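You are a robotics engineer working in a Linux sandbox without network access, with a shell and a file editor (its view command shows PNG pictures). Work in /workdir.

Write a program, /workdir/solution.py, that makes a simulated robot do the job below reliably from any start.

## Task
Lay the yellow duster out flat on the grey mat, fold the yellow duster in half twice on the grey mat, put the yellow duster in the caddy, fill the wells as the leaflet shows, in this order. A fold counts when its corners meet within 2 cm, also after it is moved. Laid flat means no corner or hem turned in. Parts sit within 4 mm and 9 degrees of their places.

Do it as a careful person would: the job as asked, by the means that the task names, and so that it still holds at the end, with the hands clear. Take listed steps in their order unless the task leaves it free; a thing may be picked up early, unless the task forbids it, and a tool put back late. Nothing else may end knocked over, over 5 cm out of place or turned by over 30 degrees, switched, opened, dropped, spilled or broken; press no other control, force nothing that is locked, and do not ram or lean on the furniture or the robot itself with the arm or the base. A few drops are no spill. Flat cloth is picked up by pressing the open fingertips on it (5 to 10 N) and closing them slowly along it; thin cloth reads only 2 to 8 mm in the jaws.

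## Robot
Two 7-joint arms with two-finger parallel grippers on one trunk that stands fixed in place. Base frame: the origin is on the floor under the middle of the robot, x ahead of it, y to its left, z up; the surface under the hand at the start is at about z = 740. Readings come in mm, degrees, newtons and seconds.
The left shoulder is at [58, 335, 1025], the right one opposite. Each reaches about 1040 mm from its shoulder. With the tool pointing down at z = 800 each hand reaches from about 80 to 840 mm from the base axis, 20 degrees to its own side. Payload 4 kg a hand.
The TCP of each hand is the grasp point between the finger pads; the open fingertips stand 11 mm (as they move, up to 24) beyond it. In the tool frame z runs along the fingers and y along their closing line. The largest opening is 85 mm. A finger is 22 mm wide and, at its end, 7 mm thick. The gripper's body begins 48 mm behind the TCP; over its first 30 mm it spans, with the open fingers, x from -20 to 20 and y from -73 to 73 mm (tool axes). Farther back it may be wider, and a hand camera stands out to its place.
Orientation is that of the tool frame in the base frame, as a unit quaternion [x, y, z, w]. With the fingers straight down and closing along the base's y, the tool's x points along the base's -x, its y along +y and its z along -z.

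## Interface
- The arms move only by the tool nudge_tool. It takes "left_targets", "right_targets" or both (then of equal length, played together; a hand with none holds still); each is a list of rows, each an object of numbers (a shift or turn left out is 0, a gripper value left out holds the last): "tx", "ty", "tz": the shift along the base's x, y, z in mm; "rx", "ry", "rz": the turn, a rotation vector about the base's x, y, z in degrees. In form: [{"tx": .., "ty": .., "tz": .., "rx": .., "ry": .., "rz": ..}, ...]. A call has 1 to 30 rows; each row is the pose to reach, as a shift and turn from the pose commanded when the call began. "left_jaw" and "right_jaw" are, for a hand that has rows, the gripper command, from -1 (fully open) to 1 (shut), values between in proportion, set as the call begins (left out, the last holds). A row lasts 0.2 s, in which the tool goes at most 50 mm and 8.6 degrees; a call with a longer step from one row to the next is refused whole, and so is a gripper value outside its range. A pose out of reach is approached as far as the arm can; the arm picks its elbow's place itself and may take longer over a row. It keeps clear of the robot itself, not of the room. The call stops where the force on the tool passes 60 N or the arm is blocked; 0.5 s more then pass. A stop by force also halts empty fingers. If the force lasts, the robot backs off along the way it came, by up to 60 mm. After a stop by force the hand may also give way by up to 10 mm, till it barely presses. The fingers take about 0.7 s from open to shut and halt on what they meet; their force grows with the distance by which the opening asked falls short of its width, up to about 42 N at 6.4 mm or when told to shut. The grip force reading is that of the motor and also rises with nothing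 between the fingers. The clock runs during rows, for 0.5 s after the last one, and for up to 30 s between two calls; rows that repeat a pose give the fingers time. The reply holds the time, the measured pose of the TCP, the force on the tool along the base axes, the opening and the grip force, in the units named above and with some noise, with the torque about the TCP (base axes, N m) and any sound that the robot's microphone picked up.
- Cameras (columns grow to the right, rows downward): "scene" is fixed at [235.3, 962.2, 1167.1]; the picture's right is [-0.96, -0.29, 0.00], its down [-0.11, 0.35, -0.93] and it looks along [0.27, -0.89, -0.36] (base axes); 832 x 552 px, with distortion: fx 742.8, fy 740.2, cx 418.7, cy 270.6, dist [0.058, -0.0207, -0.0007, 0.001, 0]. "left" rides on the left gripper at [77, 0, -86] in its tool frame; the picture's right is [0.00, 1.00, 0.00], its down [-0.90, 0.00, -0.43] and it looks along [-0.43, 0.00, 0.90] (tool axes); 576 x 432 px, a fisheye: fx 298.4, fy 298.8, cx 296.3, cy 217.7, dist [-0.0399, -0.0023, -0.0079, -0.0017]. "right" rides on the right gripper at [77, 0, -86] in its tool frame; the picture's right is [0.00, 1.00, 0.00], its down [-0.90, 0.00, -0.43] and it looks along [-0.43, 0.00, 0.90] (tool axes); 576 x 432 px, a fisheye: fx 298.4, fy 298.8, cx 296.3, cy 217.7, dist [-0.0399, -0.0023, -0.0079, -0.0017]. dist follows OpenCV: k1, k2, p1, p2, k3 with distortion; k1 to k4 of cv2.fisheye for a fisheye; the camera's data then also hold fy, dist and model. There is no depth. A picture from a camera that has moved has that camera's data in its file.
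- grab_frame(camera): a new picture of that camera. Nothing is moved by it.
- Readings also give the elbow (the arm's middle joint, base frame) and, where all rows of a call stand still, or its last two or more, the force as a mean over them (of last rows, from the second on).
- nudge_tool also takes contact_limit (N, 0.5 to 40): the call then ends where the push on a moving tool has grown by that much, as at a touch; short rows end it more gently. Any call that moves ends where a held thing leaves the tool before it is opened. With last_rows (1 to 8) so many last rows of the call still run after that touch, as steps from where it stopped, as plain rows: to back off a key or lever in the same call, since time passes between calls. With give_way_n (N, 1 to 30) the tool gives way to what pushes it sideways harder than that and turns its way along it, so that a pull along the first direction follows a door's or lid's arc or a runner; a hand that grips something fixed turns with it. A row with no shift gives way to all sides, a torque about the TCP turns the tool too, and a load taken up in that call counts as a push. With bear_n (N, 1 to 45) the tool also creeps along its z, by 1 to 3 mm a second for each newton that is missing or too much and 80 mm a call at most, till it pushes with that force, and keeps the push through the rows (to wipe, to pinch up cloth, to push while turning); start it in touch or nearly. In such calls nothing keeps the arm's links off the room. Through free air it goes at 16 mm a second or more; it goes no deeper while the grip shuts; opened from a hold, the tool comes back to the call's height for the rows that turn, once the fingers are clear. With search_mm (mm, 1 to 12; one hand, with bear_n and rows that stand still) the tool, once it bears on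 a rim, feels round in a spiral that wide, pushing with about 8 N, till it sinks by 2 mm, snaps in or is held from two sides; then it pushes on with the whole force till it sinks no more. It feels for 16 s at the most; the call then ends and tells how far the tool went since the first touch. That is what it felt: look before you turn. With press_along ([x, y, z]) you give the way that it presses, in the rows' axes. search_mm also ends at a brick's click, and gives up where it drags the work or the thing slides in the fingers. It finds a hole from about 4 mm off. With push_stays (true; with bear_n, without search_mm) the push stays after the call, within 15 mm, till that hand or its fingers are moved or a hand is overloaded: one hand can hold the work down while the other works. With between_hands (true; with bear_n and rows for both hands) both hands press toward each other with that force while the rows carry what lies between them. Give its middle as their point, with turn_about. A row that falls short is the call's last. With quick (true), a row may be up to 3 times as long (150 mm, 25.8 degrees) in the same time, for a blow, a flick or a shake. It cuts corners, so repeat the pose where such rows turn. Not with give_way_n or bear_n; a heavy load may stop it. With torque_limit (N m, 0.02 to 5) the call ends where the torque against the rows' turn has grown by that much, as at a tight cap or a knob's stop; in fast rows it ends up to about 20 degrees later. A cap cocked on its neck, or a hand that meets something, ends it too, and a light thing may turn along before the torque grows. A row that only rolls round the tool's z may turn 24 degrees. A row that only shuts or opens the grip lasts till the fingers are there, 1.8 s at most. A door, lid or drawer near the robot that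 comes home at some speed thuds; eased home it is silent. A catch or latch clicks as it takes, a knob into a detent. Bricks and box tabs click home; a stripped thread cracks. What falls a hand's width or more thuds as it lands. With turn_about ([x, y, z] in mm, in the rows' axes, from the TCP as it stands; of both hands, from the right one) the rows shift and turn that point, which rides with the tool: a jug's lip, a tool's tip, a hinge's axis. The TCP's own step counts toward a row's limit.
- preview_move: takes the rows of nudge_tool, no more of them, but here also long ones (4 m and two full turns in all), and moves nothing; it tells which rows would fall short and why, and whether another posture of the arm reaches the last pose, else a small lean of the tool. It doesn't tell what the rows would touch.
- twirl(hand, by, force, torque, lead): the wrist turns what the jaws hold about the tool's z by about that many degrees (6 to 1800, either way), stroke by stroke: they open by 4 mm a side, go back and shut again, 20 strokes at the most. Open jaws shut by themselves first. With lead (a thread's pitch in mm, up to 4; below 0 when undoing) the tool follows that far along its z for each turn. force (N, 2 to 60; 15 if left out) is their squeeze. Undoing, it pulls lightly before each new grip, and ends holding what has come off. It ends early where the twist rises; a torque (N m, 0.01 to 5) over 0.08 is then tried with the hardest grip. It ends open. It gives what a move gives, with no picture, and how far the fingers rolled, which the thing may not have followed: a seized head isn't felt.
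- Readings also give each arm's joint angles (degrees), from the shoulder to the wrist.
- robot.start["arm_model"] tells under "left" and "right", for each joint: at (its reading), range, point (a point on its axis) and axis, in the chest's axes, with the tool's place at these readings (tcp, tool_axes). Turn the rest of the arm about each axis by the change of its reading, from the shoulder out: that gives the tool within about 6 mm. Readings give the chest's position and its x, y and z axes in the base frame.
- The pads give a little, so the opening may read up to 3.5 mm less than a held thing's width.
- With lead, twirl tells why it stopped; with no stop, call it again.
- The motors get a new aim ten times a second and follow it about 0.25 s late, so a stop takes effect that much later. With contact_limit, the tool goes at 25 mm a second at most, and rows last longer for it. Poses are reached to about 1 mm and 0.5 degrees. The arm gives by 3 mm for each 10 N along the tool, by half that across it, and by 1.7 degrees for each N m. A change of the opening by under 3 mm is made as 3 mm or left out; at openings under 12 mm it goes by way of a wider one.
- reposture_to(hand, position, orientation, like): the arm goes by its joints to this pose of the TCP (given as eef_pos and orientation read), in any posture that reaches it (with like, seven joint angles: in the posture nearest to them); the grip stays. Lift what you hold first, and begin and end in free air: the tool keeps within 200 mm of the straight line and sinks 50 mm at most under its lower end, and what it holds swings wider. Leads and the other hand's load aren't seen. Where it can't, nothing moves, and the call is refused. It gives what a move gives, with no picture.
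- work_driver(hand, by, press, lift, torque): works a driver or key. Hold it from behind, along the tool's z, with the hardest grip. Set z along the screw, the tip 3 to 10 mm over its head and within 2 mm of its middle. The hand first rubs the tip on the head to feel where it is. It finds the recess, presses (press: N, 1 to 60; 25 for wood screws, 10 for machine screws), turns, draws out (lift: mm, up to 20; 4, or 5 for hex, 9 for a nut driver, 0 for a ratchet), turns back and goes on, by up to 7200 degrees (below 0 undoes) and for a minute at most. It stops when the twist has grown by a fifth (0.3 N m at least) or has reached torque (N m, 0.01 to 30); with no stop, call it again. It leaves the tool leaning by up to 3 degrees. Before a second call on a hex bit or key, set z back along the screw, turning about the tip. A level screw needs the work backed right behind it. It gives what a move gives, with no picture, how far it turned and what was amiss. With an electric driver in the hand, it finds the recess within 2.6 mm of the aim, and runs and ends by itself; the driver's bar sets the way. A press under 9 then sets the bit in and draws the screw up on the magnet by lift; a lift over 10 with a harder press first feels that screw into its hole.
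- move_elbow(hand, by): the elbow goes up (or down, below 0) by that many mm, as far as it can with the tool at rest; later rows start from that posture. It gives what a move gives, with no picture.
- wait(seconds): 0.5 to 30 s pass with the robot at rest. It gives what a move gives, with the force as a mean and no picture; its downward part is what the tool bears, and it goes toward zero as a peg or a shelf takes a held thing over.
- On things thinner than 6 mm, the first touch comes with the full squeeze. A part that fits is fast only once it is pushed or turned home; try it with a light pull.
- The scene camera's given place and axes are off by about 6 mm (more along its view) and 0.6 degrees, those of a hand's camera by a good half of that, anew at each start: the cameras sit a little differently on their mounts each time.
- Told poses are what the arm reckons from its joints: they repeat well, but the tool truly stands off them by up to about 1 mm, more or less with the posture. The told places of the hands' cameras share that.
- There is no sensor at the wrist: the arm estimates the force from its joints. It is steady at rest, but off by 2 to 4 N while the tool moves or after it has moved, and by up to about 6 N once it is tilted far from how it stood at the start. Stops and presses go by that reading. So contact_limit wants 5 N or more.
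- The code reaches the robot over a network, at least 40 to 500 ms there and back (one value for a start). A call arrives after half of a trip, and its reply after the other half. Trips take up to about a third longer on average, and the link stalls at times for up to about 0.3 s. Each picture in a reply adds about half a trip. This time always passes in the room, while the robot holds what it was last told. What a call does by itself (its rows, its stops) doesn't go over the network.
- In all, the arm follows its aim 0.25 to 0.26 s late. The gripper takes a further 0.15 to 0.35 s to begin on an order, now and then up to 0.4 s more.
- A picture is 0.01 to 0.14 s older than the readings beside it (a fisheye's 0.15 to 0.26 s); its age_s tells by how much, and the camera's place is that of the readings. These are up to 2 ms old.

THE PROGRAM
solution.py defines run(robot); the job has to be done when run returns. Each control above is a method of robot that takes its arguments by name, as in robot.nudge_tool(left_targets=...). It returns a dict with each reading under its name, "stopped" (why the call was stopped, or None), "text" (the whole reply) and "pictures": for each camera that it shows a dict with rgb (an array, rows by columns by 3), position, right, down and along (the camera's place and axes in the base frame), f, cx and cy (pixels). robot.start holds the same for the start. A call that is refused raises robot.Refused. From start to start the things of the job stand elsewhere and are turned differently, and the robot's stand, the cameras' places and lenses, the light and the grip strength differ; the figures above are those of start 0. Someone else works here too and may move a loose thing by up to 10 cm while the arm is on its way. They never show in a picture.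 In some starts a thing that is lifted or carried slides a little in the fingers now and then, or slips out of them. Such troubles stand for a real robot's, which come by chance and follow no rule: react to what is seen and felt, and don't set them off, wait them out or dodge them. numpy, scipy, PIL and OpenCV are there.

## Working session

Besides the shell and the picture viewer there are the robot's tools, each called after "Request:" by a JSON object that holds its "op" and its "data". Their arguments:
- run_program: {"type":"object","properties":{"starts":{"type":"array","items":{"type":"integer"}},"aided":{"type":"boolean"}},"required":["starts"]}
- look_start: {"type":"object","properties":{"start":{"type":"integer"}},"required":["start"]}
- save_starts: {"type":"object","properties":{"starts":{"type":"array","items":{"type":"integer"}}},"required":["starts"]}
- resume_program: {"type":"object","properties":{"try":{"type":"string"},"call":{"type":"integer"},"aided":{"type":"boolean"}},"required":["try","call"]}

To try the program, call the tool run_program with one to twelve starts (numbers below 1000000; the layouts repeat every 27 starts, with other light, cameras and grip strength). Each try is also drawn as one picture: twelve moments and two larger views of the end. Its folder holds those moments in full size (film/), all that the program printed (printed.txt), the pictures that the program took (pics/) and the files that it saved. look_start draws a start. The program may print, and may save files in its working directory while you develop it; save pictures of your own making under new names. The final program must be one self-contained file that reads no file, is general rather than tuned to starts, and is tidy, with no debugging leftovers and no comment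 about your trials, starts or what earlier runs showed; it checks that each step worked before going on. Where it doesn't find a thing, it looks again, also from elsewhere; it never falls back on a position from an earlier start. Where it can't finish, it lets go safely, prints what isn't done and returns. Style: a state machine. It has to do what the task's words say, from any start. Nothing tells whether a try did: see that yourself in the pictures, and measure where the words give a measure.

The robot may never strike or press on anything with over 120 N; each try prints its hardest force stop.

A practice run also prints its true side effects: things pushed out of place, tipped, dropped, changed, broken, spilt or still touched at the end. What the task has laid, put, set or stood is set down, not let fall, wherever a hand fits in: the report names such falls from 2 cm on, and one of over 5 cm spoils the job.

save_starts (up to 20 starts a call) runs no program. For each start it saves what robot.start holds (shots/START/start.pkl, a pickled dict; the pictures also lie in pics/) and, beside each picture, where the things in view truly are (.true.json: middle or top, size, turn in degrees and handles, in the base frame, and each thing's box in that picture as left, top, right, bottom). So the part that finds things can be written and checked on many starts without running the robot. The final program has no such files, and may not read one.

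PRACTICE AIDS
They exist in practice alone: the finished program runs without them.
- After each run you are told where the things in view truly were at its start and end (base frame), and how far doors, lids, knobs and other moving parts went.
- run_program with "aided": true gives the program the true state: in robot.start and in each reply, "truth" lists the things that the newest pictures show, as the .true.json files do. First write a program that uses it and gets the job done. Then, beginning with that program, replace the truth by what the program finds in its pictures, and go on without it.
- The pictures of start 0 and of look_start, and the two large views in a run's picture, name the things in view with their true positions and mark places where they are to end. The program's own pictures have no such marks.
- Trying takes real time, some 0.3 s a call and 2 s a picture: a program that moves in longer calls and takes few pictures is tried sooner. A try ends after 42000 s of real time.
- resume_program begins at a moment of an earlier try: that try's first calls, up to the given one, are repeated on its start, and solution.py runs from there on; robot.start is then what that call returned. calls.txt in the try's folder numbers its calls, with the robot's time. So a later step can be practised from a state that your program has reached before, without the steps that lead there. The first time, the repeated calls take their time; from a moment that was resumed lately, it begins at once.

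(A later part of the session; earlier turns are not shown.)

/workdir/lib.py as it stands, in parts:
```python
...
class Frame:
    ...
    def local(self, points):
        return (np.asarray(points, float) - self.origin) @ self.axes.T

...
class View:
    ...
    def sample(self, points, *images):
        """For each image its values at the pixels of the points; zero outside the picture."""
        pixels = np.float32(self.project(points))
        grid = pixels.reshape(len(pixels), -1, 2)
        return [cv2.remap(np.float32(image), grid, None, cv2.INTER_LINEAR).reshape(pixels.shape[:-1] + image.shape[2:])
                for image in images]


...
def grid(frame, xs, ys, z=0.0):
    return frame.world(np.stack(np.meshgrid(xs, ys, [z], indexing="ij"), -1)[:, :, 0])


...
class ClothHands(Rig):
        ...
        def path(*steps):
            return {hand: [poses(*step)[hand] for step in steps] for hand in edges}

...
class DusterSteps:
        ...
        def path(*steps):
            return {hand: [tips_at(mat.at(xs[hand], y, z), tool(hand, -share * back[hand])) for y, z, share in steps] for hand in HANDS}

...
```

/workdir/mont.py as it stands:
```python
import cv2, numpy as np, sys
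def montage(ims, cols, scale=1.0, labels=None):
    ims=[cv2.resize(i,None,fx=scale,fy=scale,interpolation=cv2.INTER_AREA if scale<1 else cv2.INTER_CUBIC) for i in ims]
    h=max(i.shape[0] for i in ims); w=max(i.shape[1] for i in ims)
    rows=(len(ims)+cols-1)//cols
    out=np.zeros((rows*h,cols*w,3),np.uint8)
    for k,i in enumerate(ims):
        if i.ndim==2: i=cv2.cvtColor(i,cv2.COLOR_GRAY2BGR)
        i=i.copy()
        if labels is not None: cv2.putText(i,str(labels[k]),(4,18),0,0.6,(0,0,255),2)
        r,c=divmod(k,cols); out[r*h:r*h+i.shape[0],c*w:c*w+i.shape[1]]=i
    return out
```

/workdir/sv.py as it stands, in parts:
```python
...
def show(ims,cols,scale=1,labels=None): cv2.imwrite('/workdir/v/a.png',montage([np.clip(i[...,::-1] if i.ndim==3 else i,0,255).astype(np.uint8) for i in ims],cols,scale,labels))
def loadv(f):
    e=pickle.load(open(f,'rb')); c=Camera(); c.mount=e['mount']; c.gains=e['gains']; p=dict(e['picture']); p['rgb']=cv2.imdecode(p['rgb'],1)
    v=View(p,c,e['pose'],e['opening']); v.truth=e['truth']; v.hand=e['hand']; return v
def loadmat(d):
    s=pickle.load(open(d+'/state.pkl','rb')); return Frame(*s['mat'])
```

```bash
cd /workdir; cat src/y_job.py src/d_duster.py dev/log.py st.sh lg.sh build.py sv.py
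```

```text
# ---------------------------------------------------------------- the state machine

class Job(DusterSteps):
    """Each state is a method that returns the next one."""

    def __init__(self, robot):
        self.rig = ClothHands(robot)
        self.first_views = {hand: self.rig.view(hand, robot.start["pictures"][hand]) for hand in HANDS}
        self.mat = self.duster = None

    def survey(self):
        """Find the mat, and calibrate both hands' cameras on it."""
        rig, views = self.rig, list(self.first_views.values())
        for view in views:
            view.camera.balance([view])
        self.mat = guess_mat(views)
        if self.mat is None:
            raise Setback("the mat was not found")
        rig.repose(LEFT, rig.viewpoint(LEFT, self.mat.at(0, 330), 130, 330))
        rig.repose(RIGHT, rig.viewpoint(RIGHT, self.mat.origin, 150, 380))
        views += [rig.look(RIGHT), rig.look_at(RIGHT, self.mat.at(0, -30), 310, 350)]
        self.park(RIGHT)
        views += [rig.look_at(LEFT, self.mat.origin, yaw, distance) for yaw, distance in ((230, 380), (60, 340))]
        for camera in rig.cameras.values():
            camera.balance([view for view in views if view.camera is camera])
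        self.mat = fit_mat(views, self.mat, list(rig.cameras.values()))
        self.park(LEFT)
        return self.find_duster

    def run(self):
        state = self.survey
        for _ in range(24):
            if not state:
                return
            try:
                state = state()
            except Setback as setback:
                print(f"{state.__name__}: {setback}")
                return


def run(robot):
    Job(robot).run()
# ---------------------------------------------------------------- seeing the duster

DUSTER = 302.0


class Patch:
    """The largest yellow patch on a level of a frame, seen from above. Its points are in that frame."""

    def __init__(self, views, frame, xs, ys, z=1.0):
        xs, ys = np.arange(*xs, 1.0), np.arange(*ys, 1.0)
        cells = grid(frame, xs, ys, z)
        yellow, known = np.zeros((2, len(xs), len(ys)), bool)
        for view in views:
            tint, clear = view.sample(cells, view.tint, view.clear)
            yellow |= is_yellow(tint) & (clear > 0.99) & ~known
            known |= clear > 0.99
        known[[0, -1]] = known[:, [0, -1]] = False
        solid = cv2.morphologyEx(np.uint8(yellow), cv2.MORPH_OPEN, np.ones((3, 3), np.uint8))
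        contours = cv2.findContours(solid, cv2.RETR_EXTERNAL, cv2.CHAIN_APPROX_NONE)[0]
        contour = max(contours, key=cv2.contourArea, default=None)
        if contour is None or cv2.contourArea(contour) < 1500:
            raise Setback("the duster is not in view")
        j, i = contour[:, 0].T
        self.frame, self.area = frame, cv2.contourArea(contour)
        self.outline = np.c_[xs[i], ys[j], np.full(len(i), z)]
        self.is_edge = cv2.erode(np.uint8(known), np.ones((5, 5), np.uint8))[i, j] > 0
        self.edge = self.outline[self.is_edge]
        centre, size, angle = cv2.minAreaRect(np.float32(self.outline[:, :2]))
        self.centre, self.yaw = np.array([*centre, z]), wrap(2 * 2 * angle) / 4
        self.size = np.ptp(self.outline @ toward(self.yaw)), np.ptp(self.outline @ toward(self.yaw + 90))

    def corner(self, angle):
        """The corner that points toward the angle, or None where it is hidden."""
        way = toward(angle)
        tip = (self.outline @ way).argmax()
        if not self.is_edge[norm(self.outline - self.outline[tip]) < 6].all():
            return None
        return self.outline[tip] + 1.5 * way

    def corners(self, yaw=None):
        """Far right, far left, near left and near right."""
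        yaw = self.yaw if yaw is None else yaw
        return [self.corner(yaw + angle) for angle in (-45, 45, 135, 225)]

    def extent(self, angle, low, high):
        """How far the edge lies toward the angle, in the band from low to high across it."""
        along, across = self.outline @ toward(angle), self.outline @ np.abs(toward(angle + 90))
        ends = []
        for middle in np.arange(low, high + 1, 2.0):
            band = np.flatnonzero(np.abs(across - middle) < 1)
            if len(band) and self.is_edge[band[along[band].argmax()]]:
                ends.append(along[band].max() + 0.5)
        if len(ends) < 3:
            raise Setback("an edge of the duster is hidden")
        return float(np.median(ends))

    def hollows(self, corners):
        """For the side after each corner, how far the outline falls back behind the line to the next corner."""
        depths = []
        for first, second in zip(corners, np.roll(corners, -1, 0)):
            x, y, _ = Frame(first, heading(second - first)).local(self.edge).T
            beside = (x > 20) & (x < norm(second - first) - 20) & (y < np.minimum(x, norm(second - first) - x))
            depths.append(np.percentile(y[beside], 95) if beside.any() else 0.0)
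        return np.array(depths)
# dev logging
import pickle, functools, os
LOG=open('log.txt','w'); TRUTH={}; VIEWS=[]
def log(*a): print(*a,file=LOG,flush=True)
def note(r):
    for t in r.get('truth') or []: TRUTH[t['name']+('_top' if 'top' in t else '')]=t
class Spy:
    def __init__(s,robot): s.r=robot; s.start=robot.start; s.Refused=robot.Refused; s.n=0; note(robot.start)
    def __getattr__(s,name):
        def f(**k):
            r=getattr(s.r,name)(**k); s.n+=1; note(r)
            if name=='grab_frame': log(s.n,'look',k['camera'],rel())
            elif name!='preview_move':
                hs=[h for h in HANDS if h+'_targets' in k or k.get('hand')==h]
                log(s.n,name[:5],'t%.0f'%r['time'],*['%s p%s F%s w%.1f g%.0f q%s'%(h[0],np.round(r[h+'_eef_pos']).astype(int).tolist(),np.round(r[h+'_wrist_force']).astype(int).tolist(),r[h+'_width'],r[h+'_grip_force'],np.round(r[h+'_joint angles']).astype(int).tolist()) for h in hs],r['stopped'] or '',r.get('sound') or '')
            return r
        return f
def rel():
    if 'yellow duster' not in TRUTH or 'grey mat' not in TRUTH: return ''
    t=TRUTH['grey mat']; m=JOB.mat if JOB and JOB.mat else Frame([*t['centre'][:2],744],wrap(t['yaw']+90)); d=TRUTH['yellow duster']
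    return '%s top %d open %.2f'%(np.round(m.local(d['own_corners'])).astype(int).tolist(),d['top_z']-744,d['lies_open'])
JOB=None
log(os.getcwd())
Job.peek=lambda self: self.rig.robot.grab_frame(camera='left')
def traced(f):
    @functools.wraps(f)
    def g(self,*a,**k):
        log('##',f.__name__,self.rig.robot.n,rel())
        pickle.dump(dict(state=f.__name__,cameras={h:(c.mount,c.gains) for h,c in self.rig.cameras.items()},mat=self.mat and (self.mat.origin,self.mat.yaw)),open('state.pkl','wb'))
        try: return f(self,*a,**k)
        except Setback as e: log('!!',f.__name__,e); raise
    return g
for name in 'survey find_duster clear_corners lay_flat check_flat stretch fold_once check_strip fold_twice check_packet stow check_stowed find_bottles fetch insert check_wells finish recover'.split():
    if hasattr(Job,name): setattr(Job,name,traced(getattr(Job,name)))
_view=Rig.view
def view(self,hand,picture):
    p=dict(picture); p['rgb']=cv2.imencode('.png',p['rgb'])[1]
    pickle.dump(dict(hand=hand,picture=p,pose=self.pose(hand),opening=self.opening(hand),truth=dict(TRUTH),mount=self.cameras[hand].mount,gains=self.cameras[hand].gains),open('view%03d%s.pkl'%(self.robot.n,hand[0]),'wb'))
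    return _view(self,hand,picture)
Rig.view=view
def run(robot):
    global JOB
    JOB=Job(Spy(robot)); JOB.run(); log('## end',JOB.rig.robot.n,rel())
#!/bin/bash
# states of each start of a run
for d in $(ls -d runs/$1_start* | sort -V); do s=${d##*start}; echo "== $s ($((s%27)))"; grep -E "${2:-^(## (check|end|fold|lay)|!!)}" $d/log.txt | cut -c1-${3:-150}; done
#!/bin/bash
# lg.sh RUN START FROM-regex : compact log
sed -n "/$3/,\$p" runs/$1_start$2/log.txt | sed -E 's/ q\[[^]]*\]//g; s/nudge //; s/, /,/g' | cut -c1-${4:-150}
"""python build.py [devfile ...]  -> solution.py (src/[a-y]_*.py, then dev files)"""
import glob,sys
parts=[open(f).read().strip('\n') for f in sorted(glob.glob('/workdir/src/[a-y]_*.py'))]
open('/workdir/lib.py','w').write('\n\n\n'.join(parts)+'\n')
parts+=[open(f).read().strip('\n') for f in sys.argv[1:]]
open('/workdir/solution.py','w').write('\n\n\n'.join(parts)+'\n')
import glob,pickle,cv2,numpy as np
from lib import *
from mont import montage
np.set_printoptions(precision=2,suppress=True,linewidth=170)
def surveys(): return sorted(glob.glob('/workdir/runs/*/survey.pkl'),key=lambda f:int(f.split('start')[1].split('/')[0])%27)
def load(f):
    d=pickle.load(open(f,'rb')); mounts={h:Camera() for h in HANDS}; views=[]
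    for e in d['log']:
        p=dict(e['picture']); p['rgb']=cv2.imdecode(p['rgb'],1)
        v=View(p,mounts[e['hand']],e['pose'],e['opening']); v.tag=e['tag']; v.hand=e['hand']; views.append(v)
    for h in HANDS: mounts[h].balance([v for v in views if v.hand==h])
    return int(f.split('start')[1].split('/')[0]),views,d['truth'],mounts
def tframe(T,name='grey mat',z=744):
    t=T[name]; return Frame([*t['centre'][:2],z],wrap(t['yaw']+90))
def show(ims,cols,scale=1,labels=None): cv2.imwrite('/workdir/v/a.png',montage([np.clip(i[...,::-1] if i.ndim==3 else i,0,255).astype(np.uint8) for i in ims],cols,scale,labels))
def loadv(f):
    e=pickle.load(open(f,'rb')); c=Camera(); c.mount=e['mount']; c.gains=e['gains']; p=dict(e['picture']); p['rgb']=cv2.imdecode(p['rgb'],1)
    v=View(p,c,e['pose'],e['opening']); v.truth=e['truth']; v.hand=e['hand']; return v
def loadmat(d):
    s=pickle.load(open(d+'/state.pkl','rb')); return Frame(*s['mat'])
```

```bash
cd /workdir; bash st.sh 075; bash lg.sh 075 100 "## lay_flat" 170 | tail -12; cat src/c_mat.py | head -60
```

```text
== 81 (0)
## lay_flat 28 [[389, -404, -3], [310, -112, -2], [19, -196, -3], [93, -473, -6]] top 10 open 1.00
## check_flat 55 [[148, -153, 1], [147, 145, 3], [-143, 156, 17], [-152, -139, 1]] top 17 open 1.00
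## fold_once 58 [[148, -153, 1], [147, 145, 3], [-143, 156, 17], [-152, -139, 1]] top 17 open 1.00
## check_strip 87 [[-185, -192, 0], [-180, 109, 1], [-167, 125, 7], [-181, -177, 2]] top 15 open 0.52
## fold_twice 90 [[-185, -192, 0], [-180, 109, 1], [-167, 125, 7], [-181, -177, 2]] top 15 open 0.52
## check_packet 105 [[-177, 87, 6], [-180, 109, 1], [-191, 110, 4], [-179, 123, 15]] top 24 open 0.27
## end 108 [[-177, 87, 6], [-180, 109, 1], [-191, 110, 4], [-179, 123, 15]] top 24 open 0.27
== 85 (4)
## lay_flat 23 [[351, -471, -3], [322, -170, -2], [22, -192, -3], [48, -492, -3]] top 0 open 1.00
## check_flat 51 [[166, -154, 1], [141, 147, 3], [-138, 127, 18], [-138, -148, 1]] top 24 open 0.92
## check_flat 60 [[162, -153, 1], [141, 147, 3], [-141, 146, 3], [-138, -148, 1]] top 21 open 0.96
## check_flat 68 [[159, -151, 1], [151, 149, 4], [-141, 146, 5], [-144, -151, 1]] top 18 open 0.98
## check_flat 77 [[156, -152, 1], [148, 149, 4], [-147, 147, 4], [-144, -151, 1]] top 16 open 0.99
## fold_once 80 [[156, -152, 1], [148, 149, 4], [-147, 147, 4], [-144, -151, 1]] top 16 open 0.99
## check_strip 107 [[-182, -195, 0], [-196, 105, -1], [-179, 117, 3], [-179, -183, 1]] top 14 open 0.53
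## fold_twice 110 [[-182, -195, 0], [-196, 105, -1], [-179, 117, 3], [-179, -183, 1]] top 14 open 0.53
## check_packet 128 [[-175, 138, 18], [-202, 93, -2], [-199, 95, 4], [-165, 125, 14]] top 24 open 0.28
## end 131 [[-175, 138, 18], [-202, 93, -2], [-199, 95, 4], [-165, 125, 14]] top 24 open 0.28
== 90 (9)
## lay_flat 13 [[316, -481, -3], [244, -188, -2], [-51, -256, -3], [43, -496, 24]] top 24 open 1.00
## check_flat 41 [[169, -155, 1], [147, 145, 3], [-134, 133, 22], [-132, -148, 1]] top 22 open 0.95
## check_flat 49 [[161, -153, 1], [147, 145, 2], [-141, 139, 8], [-131, -147, 1]] top 12 open 0.95
## check_flat 57 [[158, -145, 1], [151, 153, 3], [-139, 142, 8], [-142, -147, 1]] top 11 open 0.97
## check_flat 65 [[156, -147, 1], [148, 152, 2], [-147, 150, 7], [-145, -139, 1]] top 12 open 0.97
## check_flat 73 [[155, -146, 1], [150, 153, 3], [-147, 149, 7], [-146, -145, 1]] top 8 open 1.00
## fold_once 76 [[155, -146, 1], [150, 153, 3], [-147, 149, 7], [-146, -145, 1]] top 8 open 1.00
!! fold_once the left hand does not hold the duster
## end 89 [[139, -153, 1], [148, 146, 3], [-136, 151, 6], [-127, -147, 1]] top 16 open 0.94
== 100 (19)
## lay_flat 13 [[360, -442, -3], [256, -158, -2], [-30, -261, -3], [87, -450, 9]] top 9 open 0.99
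!! lay_flat a move with the duster was stopped: out of reach
## end 34 [[297, -343, -3], [206, -173, 124], [-58, -224, 139], [36, -350, -3]] top 149 open 0.66
25 t67 r p[750,-221,841] F[-2,0,3] w38.3 g0  
26 look right [[360,-438,-3],[240,-159,-2],[-24,-261,22],[93,-435,-3]] top 22 open 0.93
27 t68 r p[778,-208,769] F[-1,-1,0] w38.3 g0  
28 t70 r p[778,-208,764] F[-2,-1,6] w38.3 g1  
29 t75 r p[780,-208,766] F[-2,-2,7] w4.1 g8  
30 t76 r p[779,-209,767] F[-1,-1,5] w2.3 g4  
31 t77 r p[778,-208,767] F[-1,-1,2] w2.3 g4  
32 t78 r p[778,-208,772] F[-1,-1,2] w2.3 g4  
33 t80 l p[518,-265,858] F[1,0,-2] w2.3 g8 r p[752,-204,867] F[0,-1,1] w2.3 g4  
34 t81 l p[505,-251,886] F[1,-2,0] w2.3 g8 r p[736,-202,904] F[-2,0,2] w2.3 g4  
!! lay_flat a move with the duster was stopped: out of reach
## end 34 [[297,-343,-3],[206,-173,124],[-58,-224,139],[36,-350,-3]] top 149 open 0.66
# ---------------------------------------------------------------- seeing the mat

MAT_HALF, MAT_SEEN_HALF, MAT_Z = 180.0, 179.3, TABLE_Z + 4
SIDES = np.array([[1.0, 0, 0], [0, 1, 0], [-1, 0, 0], [0, -1, 0]])


def is_table(tint):
    return (tint[..., 0] < -0.27) & (np.abs(tint[..., 1] + 0.05) < 0.14)


def is_mat(tint):
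    return (np.abs(tint[..., 0] + 0.05) < 0.11) & (tint[..., 1] > 0.03)


def is_yellow(tint):
    return (tint[..., 1] < -0.33) & (np.abs(tint[..., 0] - 0.15) < 0.2)


def grid(frame, xs, ys, z=0.0):
    return frame.world(np.stack(np.meshgrid(xs, ys, [z], indexing="ij"), -1)[:, :, 0])


def find_edges(view, points, normals, inside, outside, reach):
    """Search along the normals for a change from one tint to another.

    Returns which points have such an edge, and the pixels of these edges.
    """
    steps = np.arange(-reach - 6, reach + 6.1, 0.5)
    rgb, tint, clear = view.sample(points[:, None] + normals[:, None] * steps[:, None], view.rgb, view.tint, view.clear)
    inner, outer = inside(tint) & (clear > 0.99), outside(tint) & (clear > 0.99)
    found, places = np.zeros(len(points), bool), []
    for i in range(len(points)):
        match = np.convolve(inner[i], np.r_[np.zeros(17), np.ones(8)], "valid") * np.convolve(outer[i], np.r_[np.ones(8), np.zeros(17)], "valid")
        if match.max() < 56:
            continue
        best = np.flatnonzero(match == match.max())
        k = int(np.median(best[np.abs(best - best[np.abs(best - len(match) / 2).argmin()]) < 12])) + 12
        before, after = rgb[i, k - 12:k - 7].mean(0), rgb[i, k + 8:k + 13].mean(0)
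        share = (rgb[i, k - 7:k + 8] - after) @ (before - after) / max((before - after) @ (before - after), 1.0)
        found[i] = True
        places.append(points[i] + normals[i] * (steps[k - 7] - 0.25 + 0.5 * np.clip(share, -0.15, 1.15).sum()))
    return found, view.project(np.reshape(places, (-1, 3)))


def guess_mat(views):
    """The best place for a grey square with green table around it, or None."""
    best, cell = (0.45, None), 5.0
    xs, ys = np.arange(100, 1000, cell), np.arange(-600, 500, cell)
    for yaw in range(-44, 45, 4):
        frame = Frame([0, 0, MAT_Z], yaw)
        grey, green = np.zeros((2, len(xs), len(ys)), np.float32)
        for view in views:
            tint, clear = view.sample(grid(frame, xs, ys), view.tint, view.clear)
            grey, green = np.maximum(grey, is_mat(tint) * clear), np.maximum(green, is_table(tint) * clear)
        size = int(2 * MAT_HALF / cell) + 1
        inner, outer = ((size + k, size + k) for k in (-2, 6))
        ring = cv2.boxFilter(green, -1, outer, normalize=False) - cv2.boxFilter(green, -1, (size, size), normalize=False)
        score = (cv2.blur(grey - 3 * green, inner) + 2 * ring / (outer[0] ** 2 - size ** 2)) / 3
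        i, j = np.unravel_index(score.argmax(), score.shape)
        if score[i, j] > best[0]:
```

```bash
cd /workdir; bash lg.sh 075 81 "## fold_once" 170; ls runs/075_start81 runs/075_start81/film
```

```text
## fold_once 58 [[148,-153,1],[147,145,3],[-143,156,17],[-152,-139,1]] top 17 open 1.00
59 t147 l p[546,-43,830] F[0,1,0] w45.9 g0 r p[542,-295,829] F[0,-1,0] w45.9 g0  
60 t149 l p[547,-44,769] F[0,0,1] w45.9 g0 r p[541,-296,769] F[1,-1,0] w45.9 g0  
61 t150 l p[547,-43,767] F[-2,2,8] w45.9 g1 r p[542,-296,767] F[0,-1,8] w45.9 g1  
62 t152 l p[547,-44,767] F[-2,1,7] w42.0 g2 r p[541,-296,768] F[0,-2,8] w42.3 g4  
63 t153 l p[547,-44,768] F[-2,0,7] w36.7 g3 r p[541,-296,769] F[1,-1,8] w37.2 g3  
64 t155 l p[548,-44,768] F[0,0,7] w32.8 g2 r p[541,-296,769] F[1,-1,8] w31.9 g2  
65 t156 l p[547,-44,769] F[0,0,8] w27.7 g3 r p[541,-296,770] F[0,-2,8] w28.0 g3  
66 t158 l p[547,-44,769] F[-1,0,8] w22.4 g2 r p[541,-296,770] F[0,-2,8] w23.2 g3  
67 t159 l p[546,-44,769] F[-1,-1,6] w17.9 g2 r p[542,-296,770] F[0,-1,7] w17.9 g2  
68 t161 l p[548,-44,770] F[0,-1,6] w12.9 g2 r p[541,-296,770] F[0,-1,8] w13.7 g3  
69 t163 l p[547,-44,769] F[-1,1,7] w2.0 g32 r p[541,-296,770] F[-1,-2,7] w2.0 g32  
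70 t164 l p[547,-44,770] F[-1,0,3] w2.0 g32 r p[541,-296,770] F[1,-1,2] w2.0 g32  
71 t166 l p[547,-43,771] F[0,1,0] w2.0 g32 r p[541,-296,772] F[1,-2,-1] w2.0 g32  
72 t170 l p[319,-74,929] F[-2,2,-1] w2.0 g32 r p[315,-327,929] F[1,-2,1] w2.0 g31  
73 t176 l p[482,-77,777] F[-2,2,0] w2.0 g32 r p[477,-329,778] F[0,-1,0] w2.0 g32  
74 look left [[-204,-192,-3],[-200,108,-2],[-200,120,7],[-200,-181,-2]] top 22 open 0.50
75 look right [[-204,-192,-3],[-200,108,-2],[-200,120,7],[-200,-181,-2]] top 22 open 0.50
76 t180 l p[490,-76,776] F[0,2,0] w2.0 g32 r p[487,-330,776] F[-1,-1,0] w2.0 g32  
77 look left [[-195,-193,-1],[-194,107,-1],[-193,119,8],[-190,-182,1]] top 21 open 0.50
78 look right [[-195,-193,-1],[-194,107,-1],[-193,119,8],[-190,-182,1]] top 21 open 0.50
79 t184 l p[494,-77,776] F[0,2,1] w2.0 g32 r p[495,-329,776] F[-1,-2,0] w2.0 g32  
80 look left [[-187,-194,0],[-190,106,1],[-189,118,8],[-181,-183,1]] top 20 open 0.50
81 look right [[-187,-194,0],[-190,106,1],[-189,118,8],[-181,-183,1]] top 20 open 0.50
82 t187 l p[500,-77,776] F[0,3,1] w2.0 g32 r p[496,-331,776] F[0,-2,0] w2.0 g31  
83 look left [[-186,-193,0],[-184,107,1],[-182,119,10],[-181,-182,2]] top 20 open 0.50
84 look right [[-186,-193,0],[-184,107,1],[-182,119,10],[-181,-182,2]] top 20 open 0.50
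85 t190 l p[502,-77,775] F[-1,2,1] w2.0 g32 r p[497,-329,776] F[0,-2,0] w2.0 g32  
86 t192 l p[506,-77,774] F[0,2,2] w16.0 g0 r p[502,-331,773] F[0,-1,0] w16.0 g0  
87 t195 l p[534,-78,849] F[0,0,-2] w16.0 g0 r p[529,-330,848] F[1,-1,1] w16.0 g0  
## check_strip 87 [[-185,-192,0],[-180,109,1],[-167,125,7],[-181,-177,2]] top 15 open 0.52
88 t198 r p[460,-459,984] F[1,0,0] w16.0 g0  
89 t200 l p[440,-170,1026] F[0,0,0] w3.9 g0  
90 look left [[-185,-192,0],[-180,109,1],[-167,125,7],[-181,-177,2]] top 15 open 0.52
## fold_twice 90 [[-185,-192,0],[-180,109,1],[-167,125,7],[-181,-177,2]] top 15 open 0.52
91 t206 l p[363,-336,798] F[-2,3,0] w56.3 g0  
92 t210 r p[549,-416,796] F[1,0,1] w44.0 g0  
93 t212 r p[480,-345,798] F[-1,-1,0] w44.0 g0  
94 t214 l p[364,-336,767] F[-2,0,0] w56.3 g0 r p[481,-344,767] F[0,-1,4] w44.0 g0  
95 t217 l p[364,-322,767] F[-1,-1,0] w56.3 g0 r p[481,-333,767] F[0,-3,3] w44.5 g1  
96 t222 l p[365,-302,782] F[-1,0,-1] w56.3 g0 r p[481,-311,781] F[1,-1,0] w44.0 g0  
97 t223 l p[362,-313,781] F[-2,0,-1] w32.5 g0 r p[480,-316,779] F[1,0,0] w31.9 g0  
98 t225 l p[362,-318,778] F[-1,0,1] w19.6 g0 r p[482,-320,777] F[1,0,0] w19.9 g0  
99 t226 l p[363,-321,777] F[0,1,0] w11.5 g0 r p[480,-324,774] F[1,0,0] w12.0 g0  
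100 t228 l p[362,-327,778] F[0,1,-2] w2.5 g3 r p[481,-329,775] F[0,-1,-1] w2.0 g33  
101 t229 l p[362,-327,778] F[0,1,-2] w2.5 g4 r p[481,-329,775] F[0,-1,-1] w2.0 g32  
102 t236 l p[368,-73,799] F[-1,-1,0] w2.5 g2 r p[485,-75,803] F[1,-1,1] w2.0 g32  
103 t238 l p[367,-54,774] F[-1,-1,0] w2.5 g3 r p[485,-55,778] F[-1,-1,1] w2.0 g32  
104 t239 l p[368,-44,775] F[0,-1,0] w24.4 g0 r p[486,-46,778] F[-1,-1,-1] w24.1 g0  
105 t242 l p[369,-24,864] F[-1,0,-1] w24.4 g0 r p[486,-26,868] F[-1,0,0] w24.1 g0  
## check_packet 105 [[-177,87,6],[-180,109,1],[-191,110,4],[-179,123,15]] top 24 open 0.27
106 t246 r p[460,-459,984] F[0,0,-2] w24.1 g0  
107 t250 l p[456,-140,1025] F[-2,1,0] w4.8 g0  
108 look left [[-177,87,6],[-180,109,1],[-191,110,4],[-179,123,15]] top 24 open 0.27
## end 108 [[-177,87,6],[-180,109,1],[-191,110,4],[-179,123,15]] top 24 open 0.27
runs/075_start81:
calls.txt
film
film.png
log.txt
pics
printed.txt
solution.py
state.pkl
view000l.pkl
view000r.pkl
view003r.pkl
view005r.pkl
view008l.pkl
view010l.pkl
view013r.pkl
view020r.pkl
view028r.pkl
view031l.pkl
view040r.pkl
view058l.pkl
view074l.pkl
view075r.pkl
view077l.pkl
view078r.pkl
view080l.pkl
view081r.pkl
view083l.pkl
view084r.pkl
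view090l.pkl
view108l.pkl

runs/075_start81/film:
00_0s.png
01_25s.png
02_46s.png
03_60s.png
04_82s.png
05_99s.png
06_119s.png
07_143s.png
08_170s.png
09_190s.png
10_223s.png
11_251s.png
```

```bash
cd /workdir; cat > dev/_v.py <<'E'
from sv import *
def topview(f,xs=(-260,220),ys=(-260,220),z=1,s=1.0,truth=True):
    import os
    v=loadv(f); m=loadmat(os.path.dirname(f))
    X=np.arange(xs[1],xs[0],-s); Y=np.arange(ys[1],ys[0],-s)
    im,=v.sample(grid(m,X,Y,z),v.rgb); im=np.ascontiguousarray(np.clip(im,0,255).astype(np.uint8))
    if truth and 'yellow duster' in v.truth:
        for k,c in enumerate(m.local(v.truth['yellow duster']['own_corners'])):
            p=(int((ys[1]-c[1])/s),int((xs[1]-c[0])/s)); cv2.circle(im,p,2,(255,0,0),-1); cv2.putText(im,str(k),(p[0]+3,p[1]-3),0,0.4,(255,0,0))
    return im
E
python - <<'E'
exec(open('dev/_v.py').read())
fs=['runs/075_start81/view058l.pkl','runs/075_start81/view090l.pkl','runs/075_start81/view108l.pkl','runs/075_start85/view080l.pkl','runs/075_start85/view110l.pkl','runs/075_start85/view131l.pkl']
show([topview(f,(-230,200),(-230,200),s=0.8) for f in fs],3)
E
```

```text
(no output)
```

View /workdir/v/a.png

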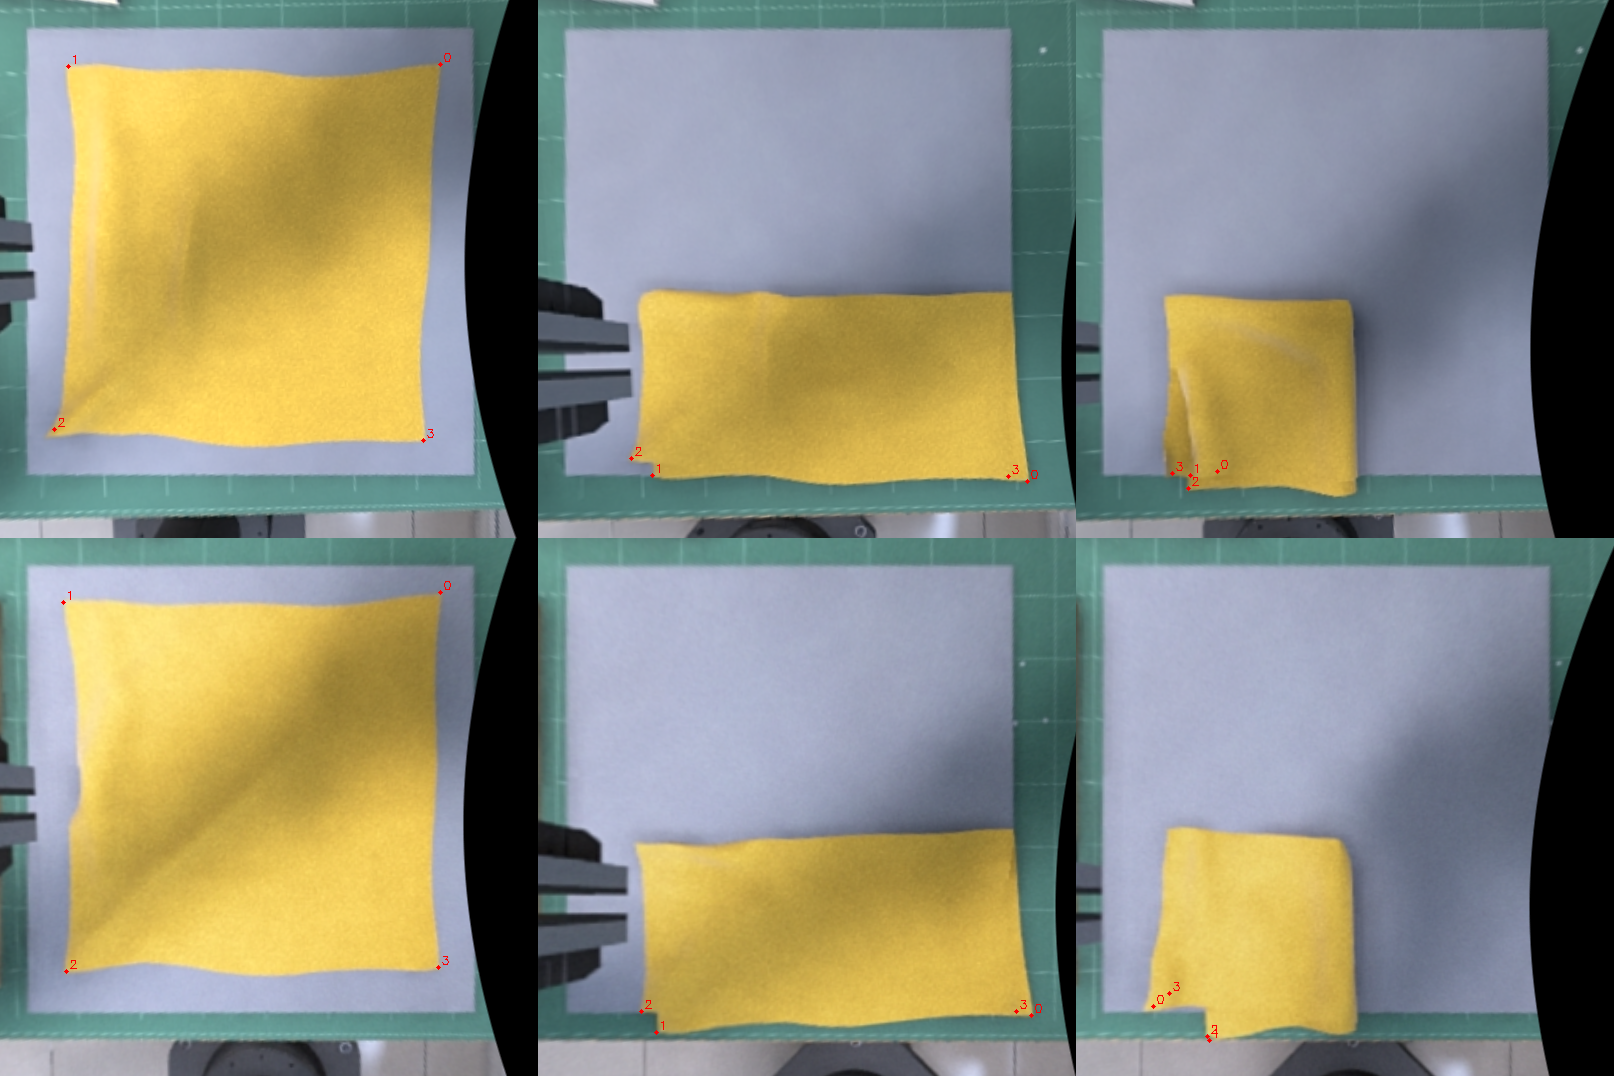

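```bash
cd /workdir; bash lg.sh 075 85 "## fold_once" 150 | tail -40; bash lg.sh 075 90 "## fold_once" 150 | tail -14;  grep -E "^3[234] " runs/075_start100/log.txt
```

```text
96 t209 l p[409,51,929] F[1,-1,0] w2.0 g25 r p[409,-198,928] F[1,0,1] w2.0 g25  
97 t214 l p[570,51,777] F[0,-1,2] w2.0 g25 r p[570,-198,778] F[1,1,-1] w2.0 g25  
98 look left [[-203,-187,-3],[-197,113,-2],[-187,123,3],[-201,-176,-2]] top 25 open 0.49
99 look right [[-203,-187,-3],[-197,113,-2],[-187,123,3],[-201,-176,-2]] top 25 open 0.49
100 t218 l p[570,51,776] F[1,0,4] w2.0 g25 r p[583,-200,775] F[1,2,0] w2.0 g25  
101 look left [[-191,-192,0],[-196,110,-3],[-187,118,2],[-188,-181,1]] top 23 open 0.49
102 look right [[-191,-192,0],[-196,110,-3],[-187,118,2],[-188,-181,1]] top 23 open 0.49
103 t220 l p[570,51,776] F[1,0,4] w2.0 g25 r p[590,-198,777] F[0,2,0] w2.0 g25  
104 look left [[-184,-195,-1],[-197,107,-2],[-188,115,2],[-180,-184,1]] top 23 open 0.49
105 look right [[-184,-195,-1],[-197,107,-2],[-188,115,2],[-180,-185,1]] top 23 open 0.49
106 t223 l p[576,51,774] F[-1,-2,2] w16.0 g0 r p[596,-199,774] F[0,1,0] w16.0 g0  
107 t226 l p[603,51,848] F[1,-1,2] w16.0 g0 r p[622,-199,847] F[0,1,1] w16.0 g0  
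## check_strip 107 [[-182,-195,0],[-196,105,-1],[-179,117,3],[-179,-183,1]] top 14 open 0.53
108 t229 r p[556,-326,984] F[2,0,0] w16.0 g0  
109 t231 l p[546,-58,1026] F[0,0,1] w4.5 g0  
110 look left [[-182,-195,0],[-196,105,-1],[-179,117,3],[-179,-183,1]] top 14 open 0.53
## fold_twice 110 [[-182,-195,0],[-196,105,-1],[-179,117,3],[-179,-183,1]] top 14 open 0.53
111 t236 l p[469,-204,794] F[-1,-2,2] w56.0 g0  
112 t240 r p[645,-282,797] F[2,1,0] w44.0 g0  
113 t241 r p[573,-213,797] F[3,-1,0] w44.0 g0  
114 t243 l p[470,-205,764] F[-2,-2,3] w56.0 g0 r p[574,-212,767] F[4,0,0] w44.0 g0  
115 t246 l p[469,-193,764] F[-3,-2,1] w56.0 g1 r p[574,-199,766] F[5,-1,-1] w44.0 g0  
116 t250 l p[468,-172,779] F[-7,-3,2] w56.0 g0 r p[574,-180,781] F[6,1,-3] w44.0 g0  
117 t255 l p[468,-181,778] F[-6,3,2] w32.0 g0 r p[575,-185,780] F[7,-3,0] w32.0 g0  
118 t256 l p[469,-188,777] F[-5,5,2] w20.0 g0 r p[575,-185,780] F[6,-3,2] w20.0 g0  
119 t257 l p[469,-188,776] F[-4,4,3] w20.0 g0 r p[575,-184,780] F[5,-3,1] w20.0 g0  
120 t259 l p[469,-190,776] F[-6,3,3] w12.0 g0 r p[575,-185,780] F[6,-3,-1] w12.0 g0  
121 t262 l p[468,-192,775] F[-6,0,2] w12.0 g0 r p[574,-189,777] F[6,-2,2] w12.0 g0  
122 t264 l p[468,-194,776] F[0,0,0] w3.2 g3 r p[574,-192,776] F[2,0,0] w2.8 g3 stopped in row 3 (left hand): the arm was blocked (hand on the other ar
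123 t265 l p[468,-194,776] F[0,0,0] w3.2 g2 r p[574,-192,777] F[3,0,2] w2.0 g25  
124 t267 l p[469,-180,812] F[-1,0,2] w3.2 g3 r p[574,-176,823] F[4,2,-1] w2.0 g25  
125 t272 l p[468,52,802] F[-3,-3,0] w3.2 g3 r p[573,49,804] F[4,2,1] w2.0 g25  
126 t274 l p[468,71,778] F[-4,-3,3] w3.2 g2 r p[574,68,779] F[5,3,2] w2.0 g25  
127 t275 l p[469,81,780] F[-4,-5,1] w24.0 g0 r p[574,77,780] F[6,3,1] w24.0 g0  
128 t278 l p[469,105,867] F[-3,0,0] w24.0 g0 r p[575,97,867] F[5,-2,1] w24.0 g0  
## check_packet 128 [[-175,138,18],[-202,93,-2],[-199,95,4],[-165,125,14]] top 24 open 0.28
129 t281 r p[554,-324,985] F[2,1,0] w24.0 g0  
130 t284 l p[545,-8,1025] F[-1,-1,0] w4.5 g0  
131 look left [[-175,138,18],[-202,93,-2],[-199,95,4],[-165,125,14]] top 24 open 0.28
## end 131 [[-175,138,18],[-202,93,-2],[-199,95,4],[-165,125,14]] top 24 open 0.28
78 t160 l p[588,-14,769] F[0,2,1] w45.9 g0 r p[590,-270,768] F[0,1,1] w46.5 g0  
79 t161 l p[589,-14,766] F[-1,3,8] w46.5 g1 r p[591,-270,766] F[0,0,6] w46.8 g0  
80 t162 l p[589,-14,767] F[-1,3,8] w41.7 g4 r p[590,-270,767] F[0,0,7] w41.7 g2  
81 t163 l p[589,-15,768] F[0,2,8] w36.9 g3 r p[591,-270,768] F[-1,-1,7] w36.9 g3  
82 t164 l p[589,-15,768] F[-1,2,7] w32.1 g3 r p[591,-270,768] F[-2,0,6] w31.5 g2  
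83 t165 l p[588,-15,768] F[0,1,7] w27.3 g3 r p[591,-270,769] F[-1,0,8] w27.6 g3  
84 t167 l p[588,-15,769] F[0,1,6] w22.8 g2 r p[590,-270,769] F[-2,1,8] w22.5 g3  
85 t168 l p[588,-15,769] F[-1,1,8] w18.0 g3 r p[591,-270,769] F[-1,1,7] w17.1 g2  
86 t169 l p[589,-15,769] F[-1,0,7] w12.9 g2 r p[592,-270,769] F[-1,0,6] w13.2 g2  
87 t175 l p[588,-15,769] F[-1,1,7] w0.0 g22 r p[592,-270,769] F[-1,0,8] w2.4 g6  
88 t176 l p[588,-15,769] F[0,-1,4] w0.0 g22 r p[592,-270,769] F[1,0,3] w2.4 g6  
89 t177 l p[588,-14,770] F[1,1,0] w0.0 g22 r p[591,-270,771] F[1,0,0] w2.4 g6  
!! fold_once the left hand does not hold the duster
## end 89 [[139,-153,1],[148,146,3],[-136,151,6],[-127,-147,1]] top 16 open 0.94
32 nudge t78 r p[778, -208, 772] F[-1, -1, 2] w2.3 g4 q[6, 67, -9, 46, 7, 58, 7]  
33 nudge t80 l p[518, -265, 858] F[1, 0, -2] w2.3 g8 q[55, 64, 4, 36, 2, 69, -24] r p[752, -204, 867] F[0, -1, 1] w2.3 g4 q[7, 56, -7, 51, 6, 63, 1]  
34 nudge t81 l p[505, -251, 886] F[1, -2, 0] w2.3 g8 q[55, 59, 3, 41, 2, 69, -22] r p[736, -202, 904] F[-2, 0, 2] w2.3 g4 q[8, 52, -6, 52, 6, 66, -3]  
```

```bash
cd /workdir; python - <<'E'
exec(open('dev/_v.py').read())
fs=['runs/075_start81/view083l.pkl','runs/075_start81/view084r.pkl','runs/075_start85/view104l.pkl','runs/075_start85/view105r.pkl']
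show([loadv(f).rgb for f in fs],2,1.3)
E
ls runs/075_start85/film; cat runs/075_start85/printed.txt | tail -20
```

```text
00_0s.png
01_27s.png
02_49s.png
03_60s.png
04_83s.png
05_110s.png
06_132s.png
07_157s.png
08_186s.png
09_209s.png
10_250s.png
11_285s.png
[299. 283. 278. 303.] [ 8. 27. 25.  3.]
[298. 282. 292. 297.] [ 5. 31.  9.  4.]
[298. 291. 295. 301.] [ 9. 16.  9.  6.]
[298. 295. 296. 297.] [ 7. 14.  8.  6.]
```

View /workdir/v/a.png

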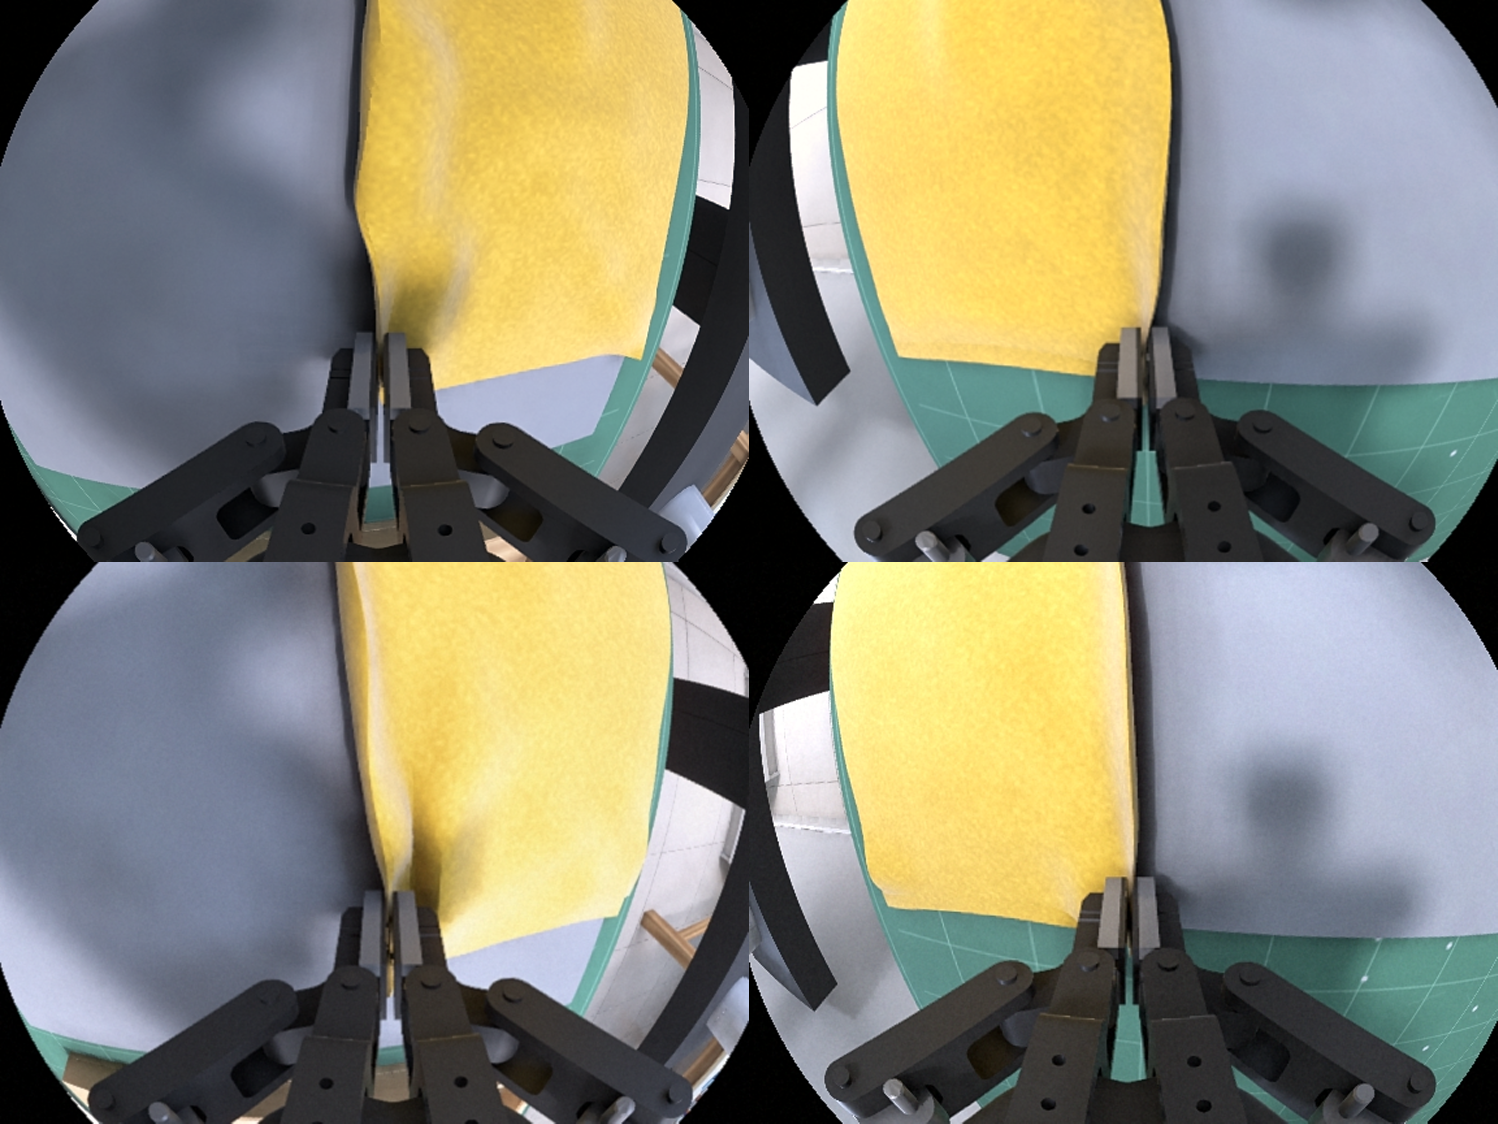

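```bash
cd /workdir; grep -n -i -E "bias|skew|-3" runs/013_start11/solution.py | head; sed -n '/^def run/,$p' runs/013_start11/solution.py | head -70; sed -n '/^def run/,$p' runs/064_start11/solution.py | head -60; ls -d runs/0[0-6]*_start11 | wc -l; ls -l --time-style=full-iso runs/075_start81 | head -30 | tail -26 | awk '{print $7,$9}' | head -8
```

```text
def run(robot):
    b=Bot(robot)
    C=b.duster(); M=np.array(b.truth['grey mat']['centre']); my=wrap(b.truth['grey mat']['yaw']+90)
    ex=hdir(my); ey=hdir(my+90); M[2]=745
    e=unit((C[1]-C[2])*[1,1,0]); th=heading(e); n=np.cross(e,UP)
    gl=C[2]+30*e+14*n; gl[2]=741
    gr=C[1]-14*e+30*n; gr[2]=741
    tl=M+ey*(151-14)-ex*(151-49); tr=M+ey*(151-49)+ex*(151-14)
    ll=max(48,minlean('left',gl,th-85)); lr=max(minlean('right',gr,th),minlean('right',tr+ey*30,my)); print('leans',ll,lr)
    RL=tool(90+th,ll,th-90); RR=tool(th-180,lr,th)
    travel(b,right=(gr+[-60,0,200],RR),left=([520,gl[1]+280,950],RL))
    pinch(b,{'right':(gr,RR)})
    b.go(right=(b.pose('right')[0]-e*17+UP*8,None),left=(gl+[0,80,90],RL)); b.show('left'); b.show('right')
    pinch(b,{'left':(gl,RL)})
    b.look('right'); b.look('left'); b.duster()
    gr=gr-e*17
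    back=-ey*(175+151-14)
    def poses(pl,pr,a):
        Rl=tool(90+a,ll,a-90); Rr=tool(a-180,lr,a)
        return (tcp(pl,Rl,0),Rl),(tcp(pr,Rr,0),Rr)
    hl=tl+back+UP*300; hr=tr+back+ey*35+UP*265
    P=[]
    for t in np.linspace(0,1,9)[1:]:
        k=np.array([t,t,t**0.7]); P.append(poses(gl+(hl-gl)*k,gr+(hr-gr)*k,th+(my-th)*t))
    b.go(left=[p[0] for p in P],right=[p[1] for p in P],step=25,turn=5); b.show('left','up'); b.show('right','up')
    b.look('scene'); b.look('left'); b.duster()
    P=[poses(hl+ey*20-UP*30,hr+ey*20-UP*30,my),poses(tl-ey*45+UP*35,tr-ey*45+UP*25,my),poses(tl-ey*8+UP*3,tr-ey*8+UP*3,my)]
    b.go(left=[p[0] for p in P],right=[p[1] for p in P],step=20,turn=5); b.show('left','down'); b.show('right','down')
    b.look('scene'); b.look('left'); b.look('right'); b.duster()
    press(b,['left','right'],7)
    a={h+'_targets':[dict(tx=float(d[0]*k),ty=float(d[1]*k)) for k in (.3,.7,1,1)] for h,d in (('left',-ex*19),('right',ey*19))}
    b.note(robot.nudge_tool(**a,left_jaw=jaw(40),right_jaw=jaw(40),bear_n=7,press_along=[0,0,-1])); b.show('right','open');b.show('left','open')
    b.look('left'); b.look('right'); b.duster()
    drag(b,{'left':ey*8,'right':ey*8},7,2)
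    rise(b,SH,60)
    b.look('left'); b.look('right')
    view(b,M); print(M,my)
def run(robot):
    b=Bot(robot); b.hold({'left':None},1); b.look('left')
    M,ex,ey,P,T=frame(b); C=rel(b)
    D=lambda v: dict(zip(SH,v))
    Y=D((113-24,-10)); yaw=D((270,90)); ly=D((-2,2))
    def at(x,z,w=44,l=10): 
        return {h:(lowedge(P(-180+x,Y[h],z-4),T(yaw[h],l,ly[h]),w,-ex),T(yaw[h],l,ly[h])) for h in H}
    travel(b,right=(P(-100,-200,200),T(180,0,0)))
    travel(b,**at(-14,90),jaws={h:44 for h in H}); b.go(**at(-14,-.3),step=8)
    for h in H: b.show(h); b.look(h)
    b.go(**at(-1,-.3),step=1.5)
    b.go(**{h:[at(2,4)[h],at(12,13)[h]] for h in H},step=1.5); b.look('left'); rel(b)
    b.go(**{h:[at(22,15)[h]] for h in H},step=1.5); b.look('left'); rel(b)
    for w,z,l in ((32,14,6),(20,12,2),(12,11,0),(0,11,0)):
        b.go(**at(22,z,w,l),step=3,turn=3,jaws={h:w for h in H})
    b.hold({h:0 for h in H},1)
    for h in H: b.show(h); b.look(h)
    C=rel(b)
    def go(*S,**k):
        b.go(**{h:[s[h] for s in S] for h in H},**{'step':12,'turn':5,**k}); b.look('left'); b.look('scene'); b.duster()
        for h in H: b.show(h)
    at=lambda x,z: {h:(mid(P(x,Y[h],z),T(yaw[h],0,ly[h])),T(yaw[h],0,ly[h])) for h in H}
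    go(at(-145,60),at(-100,130),at(-90,190))
    B=np.array([531,220,746.])
    def at(x,z,l=0): return {h:(mid(B+[x,Y[h]-40,z],T(yaw[h]-4,l,ly[h])),T(yaw[h]-4,l,ly[h])) for h in H}
    go(at(85,190),at(85,130),step=20)
    go(at(60,105),at(10,65,5))
    go(at(-35,25,8),at(-45,12,8))
    go(at(-53,12,8),jaws={h:18 for h in H},step=4)
    go(at(-64,18,5),at(-64,120,5))
56
04:31:50.095405363 log.txt
04:31:50.030051220 pics
04:24:23.315425427 printed.txt
04:17:35.193679479 solution.py
04:31:41.081661911 state.pkl
04:17:36.032500773 view000l.pkl
04:17:36.061952405 view000r.pkl
04:17:59.800802001 view003r.pkl
```

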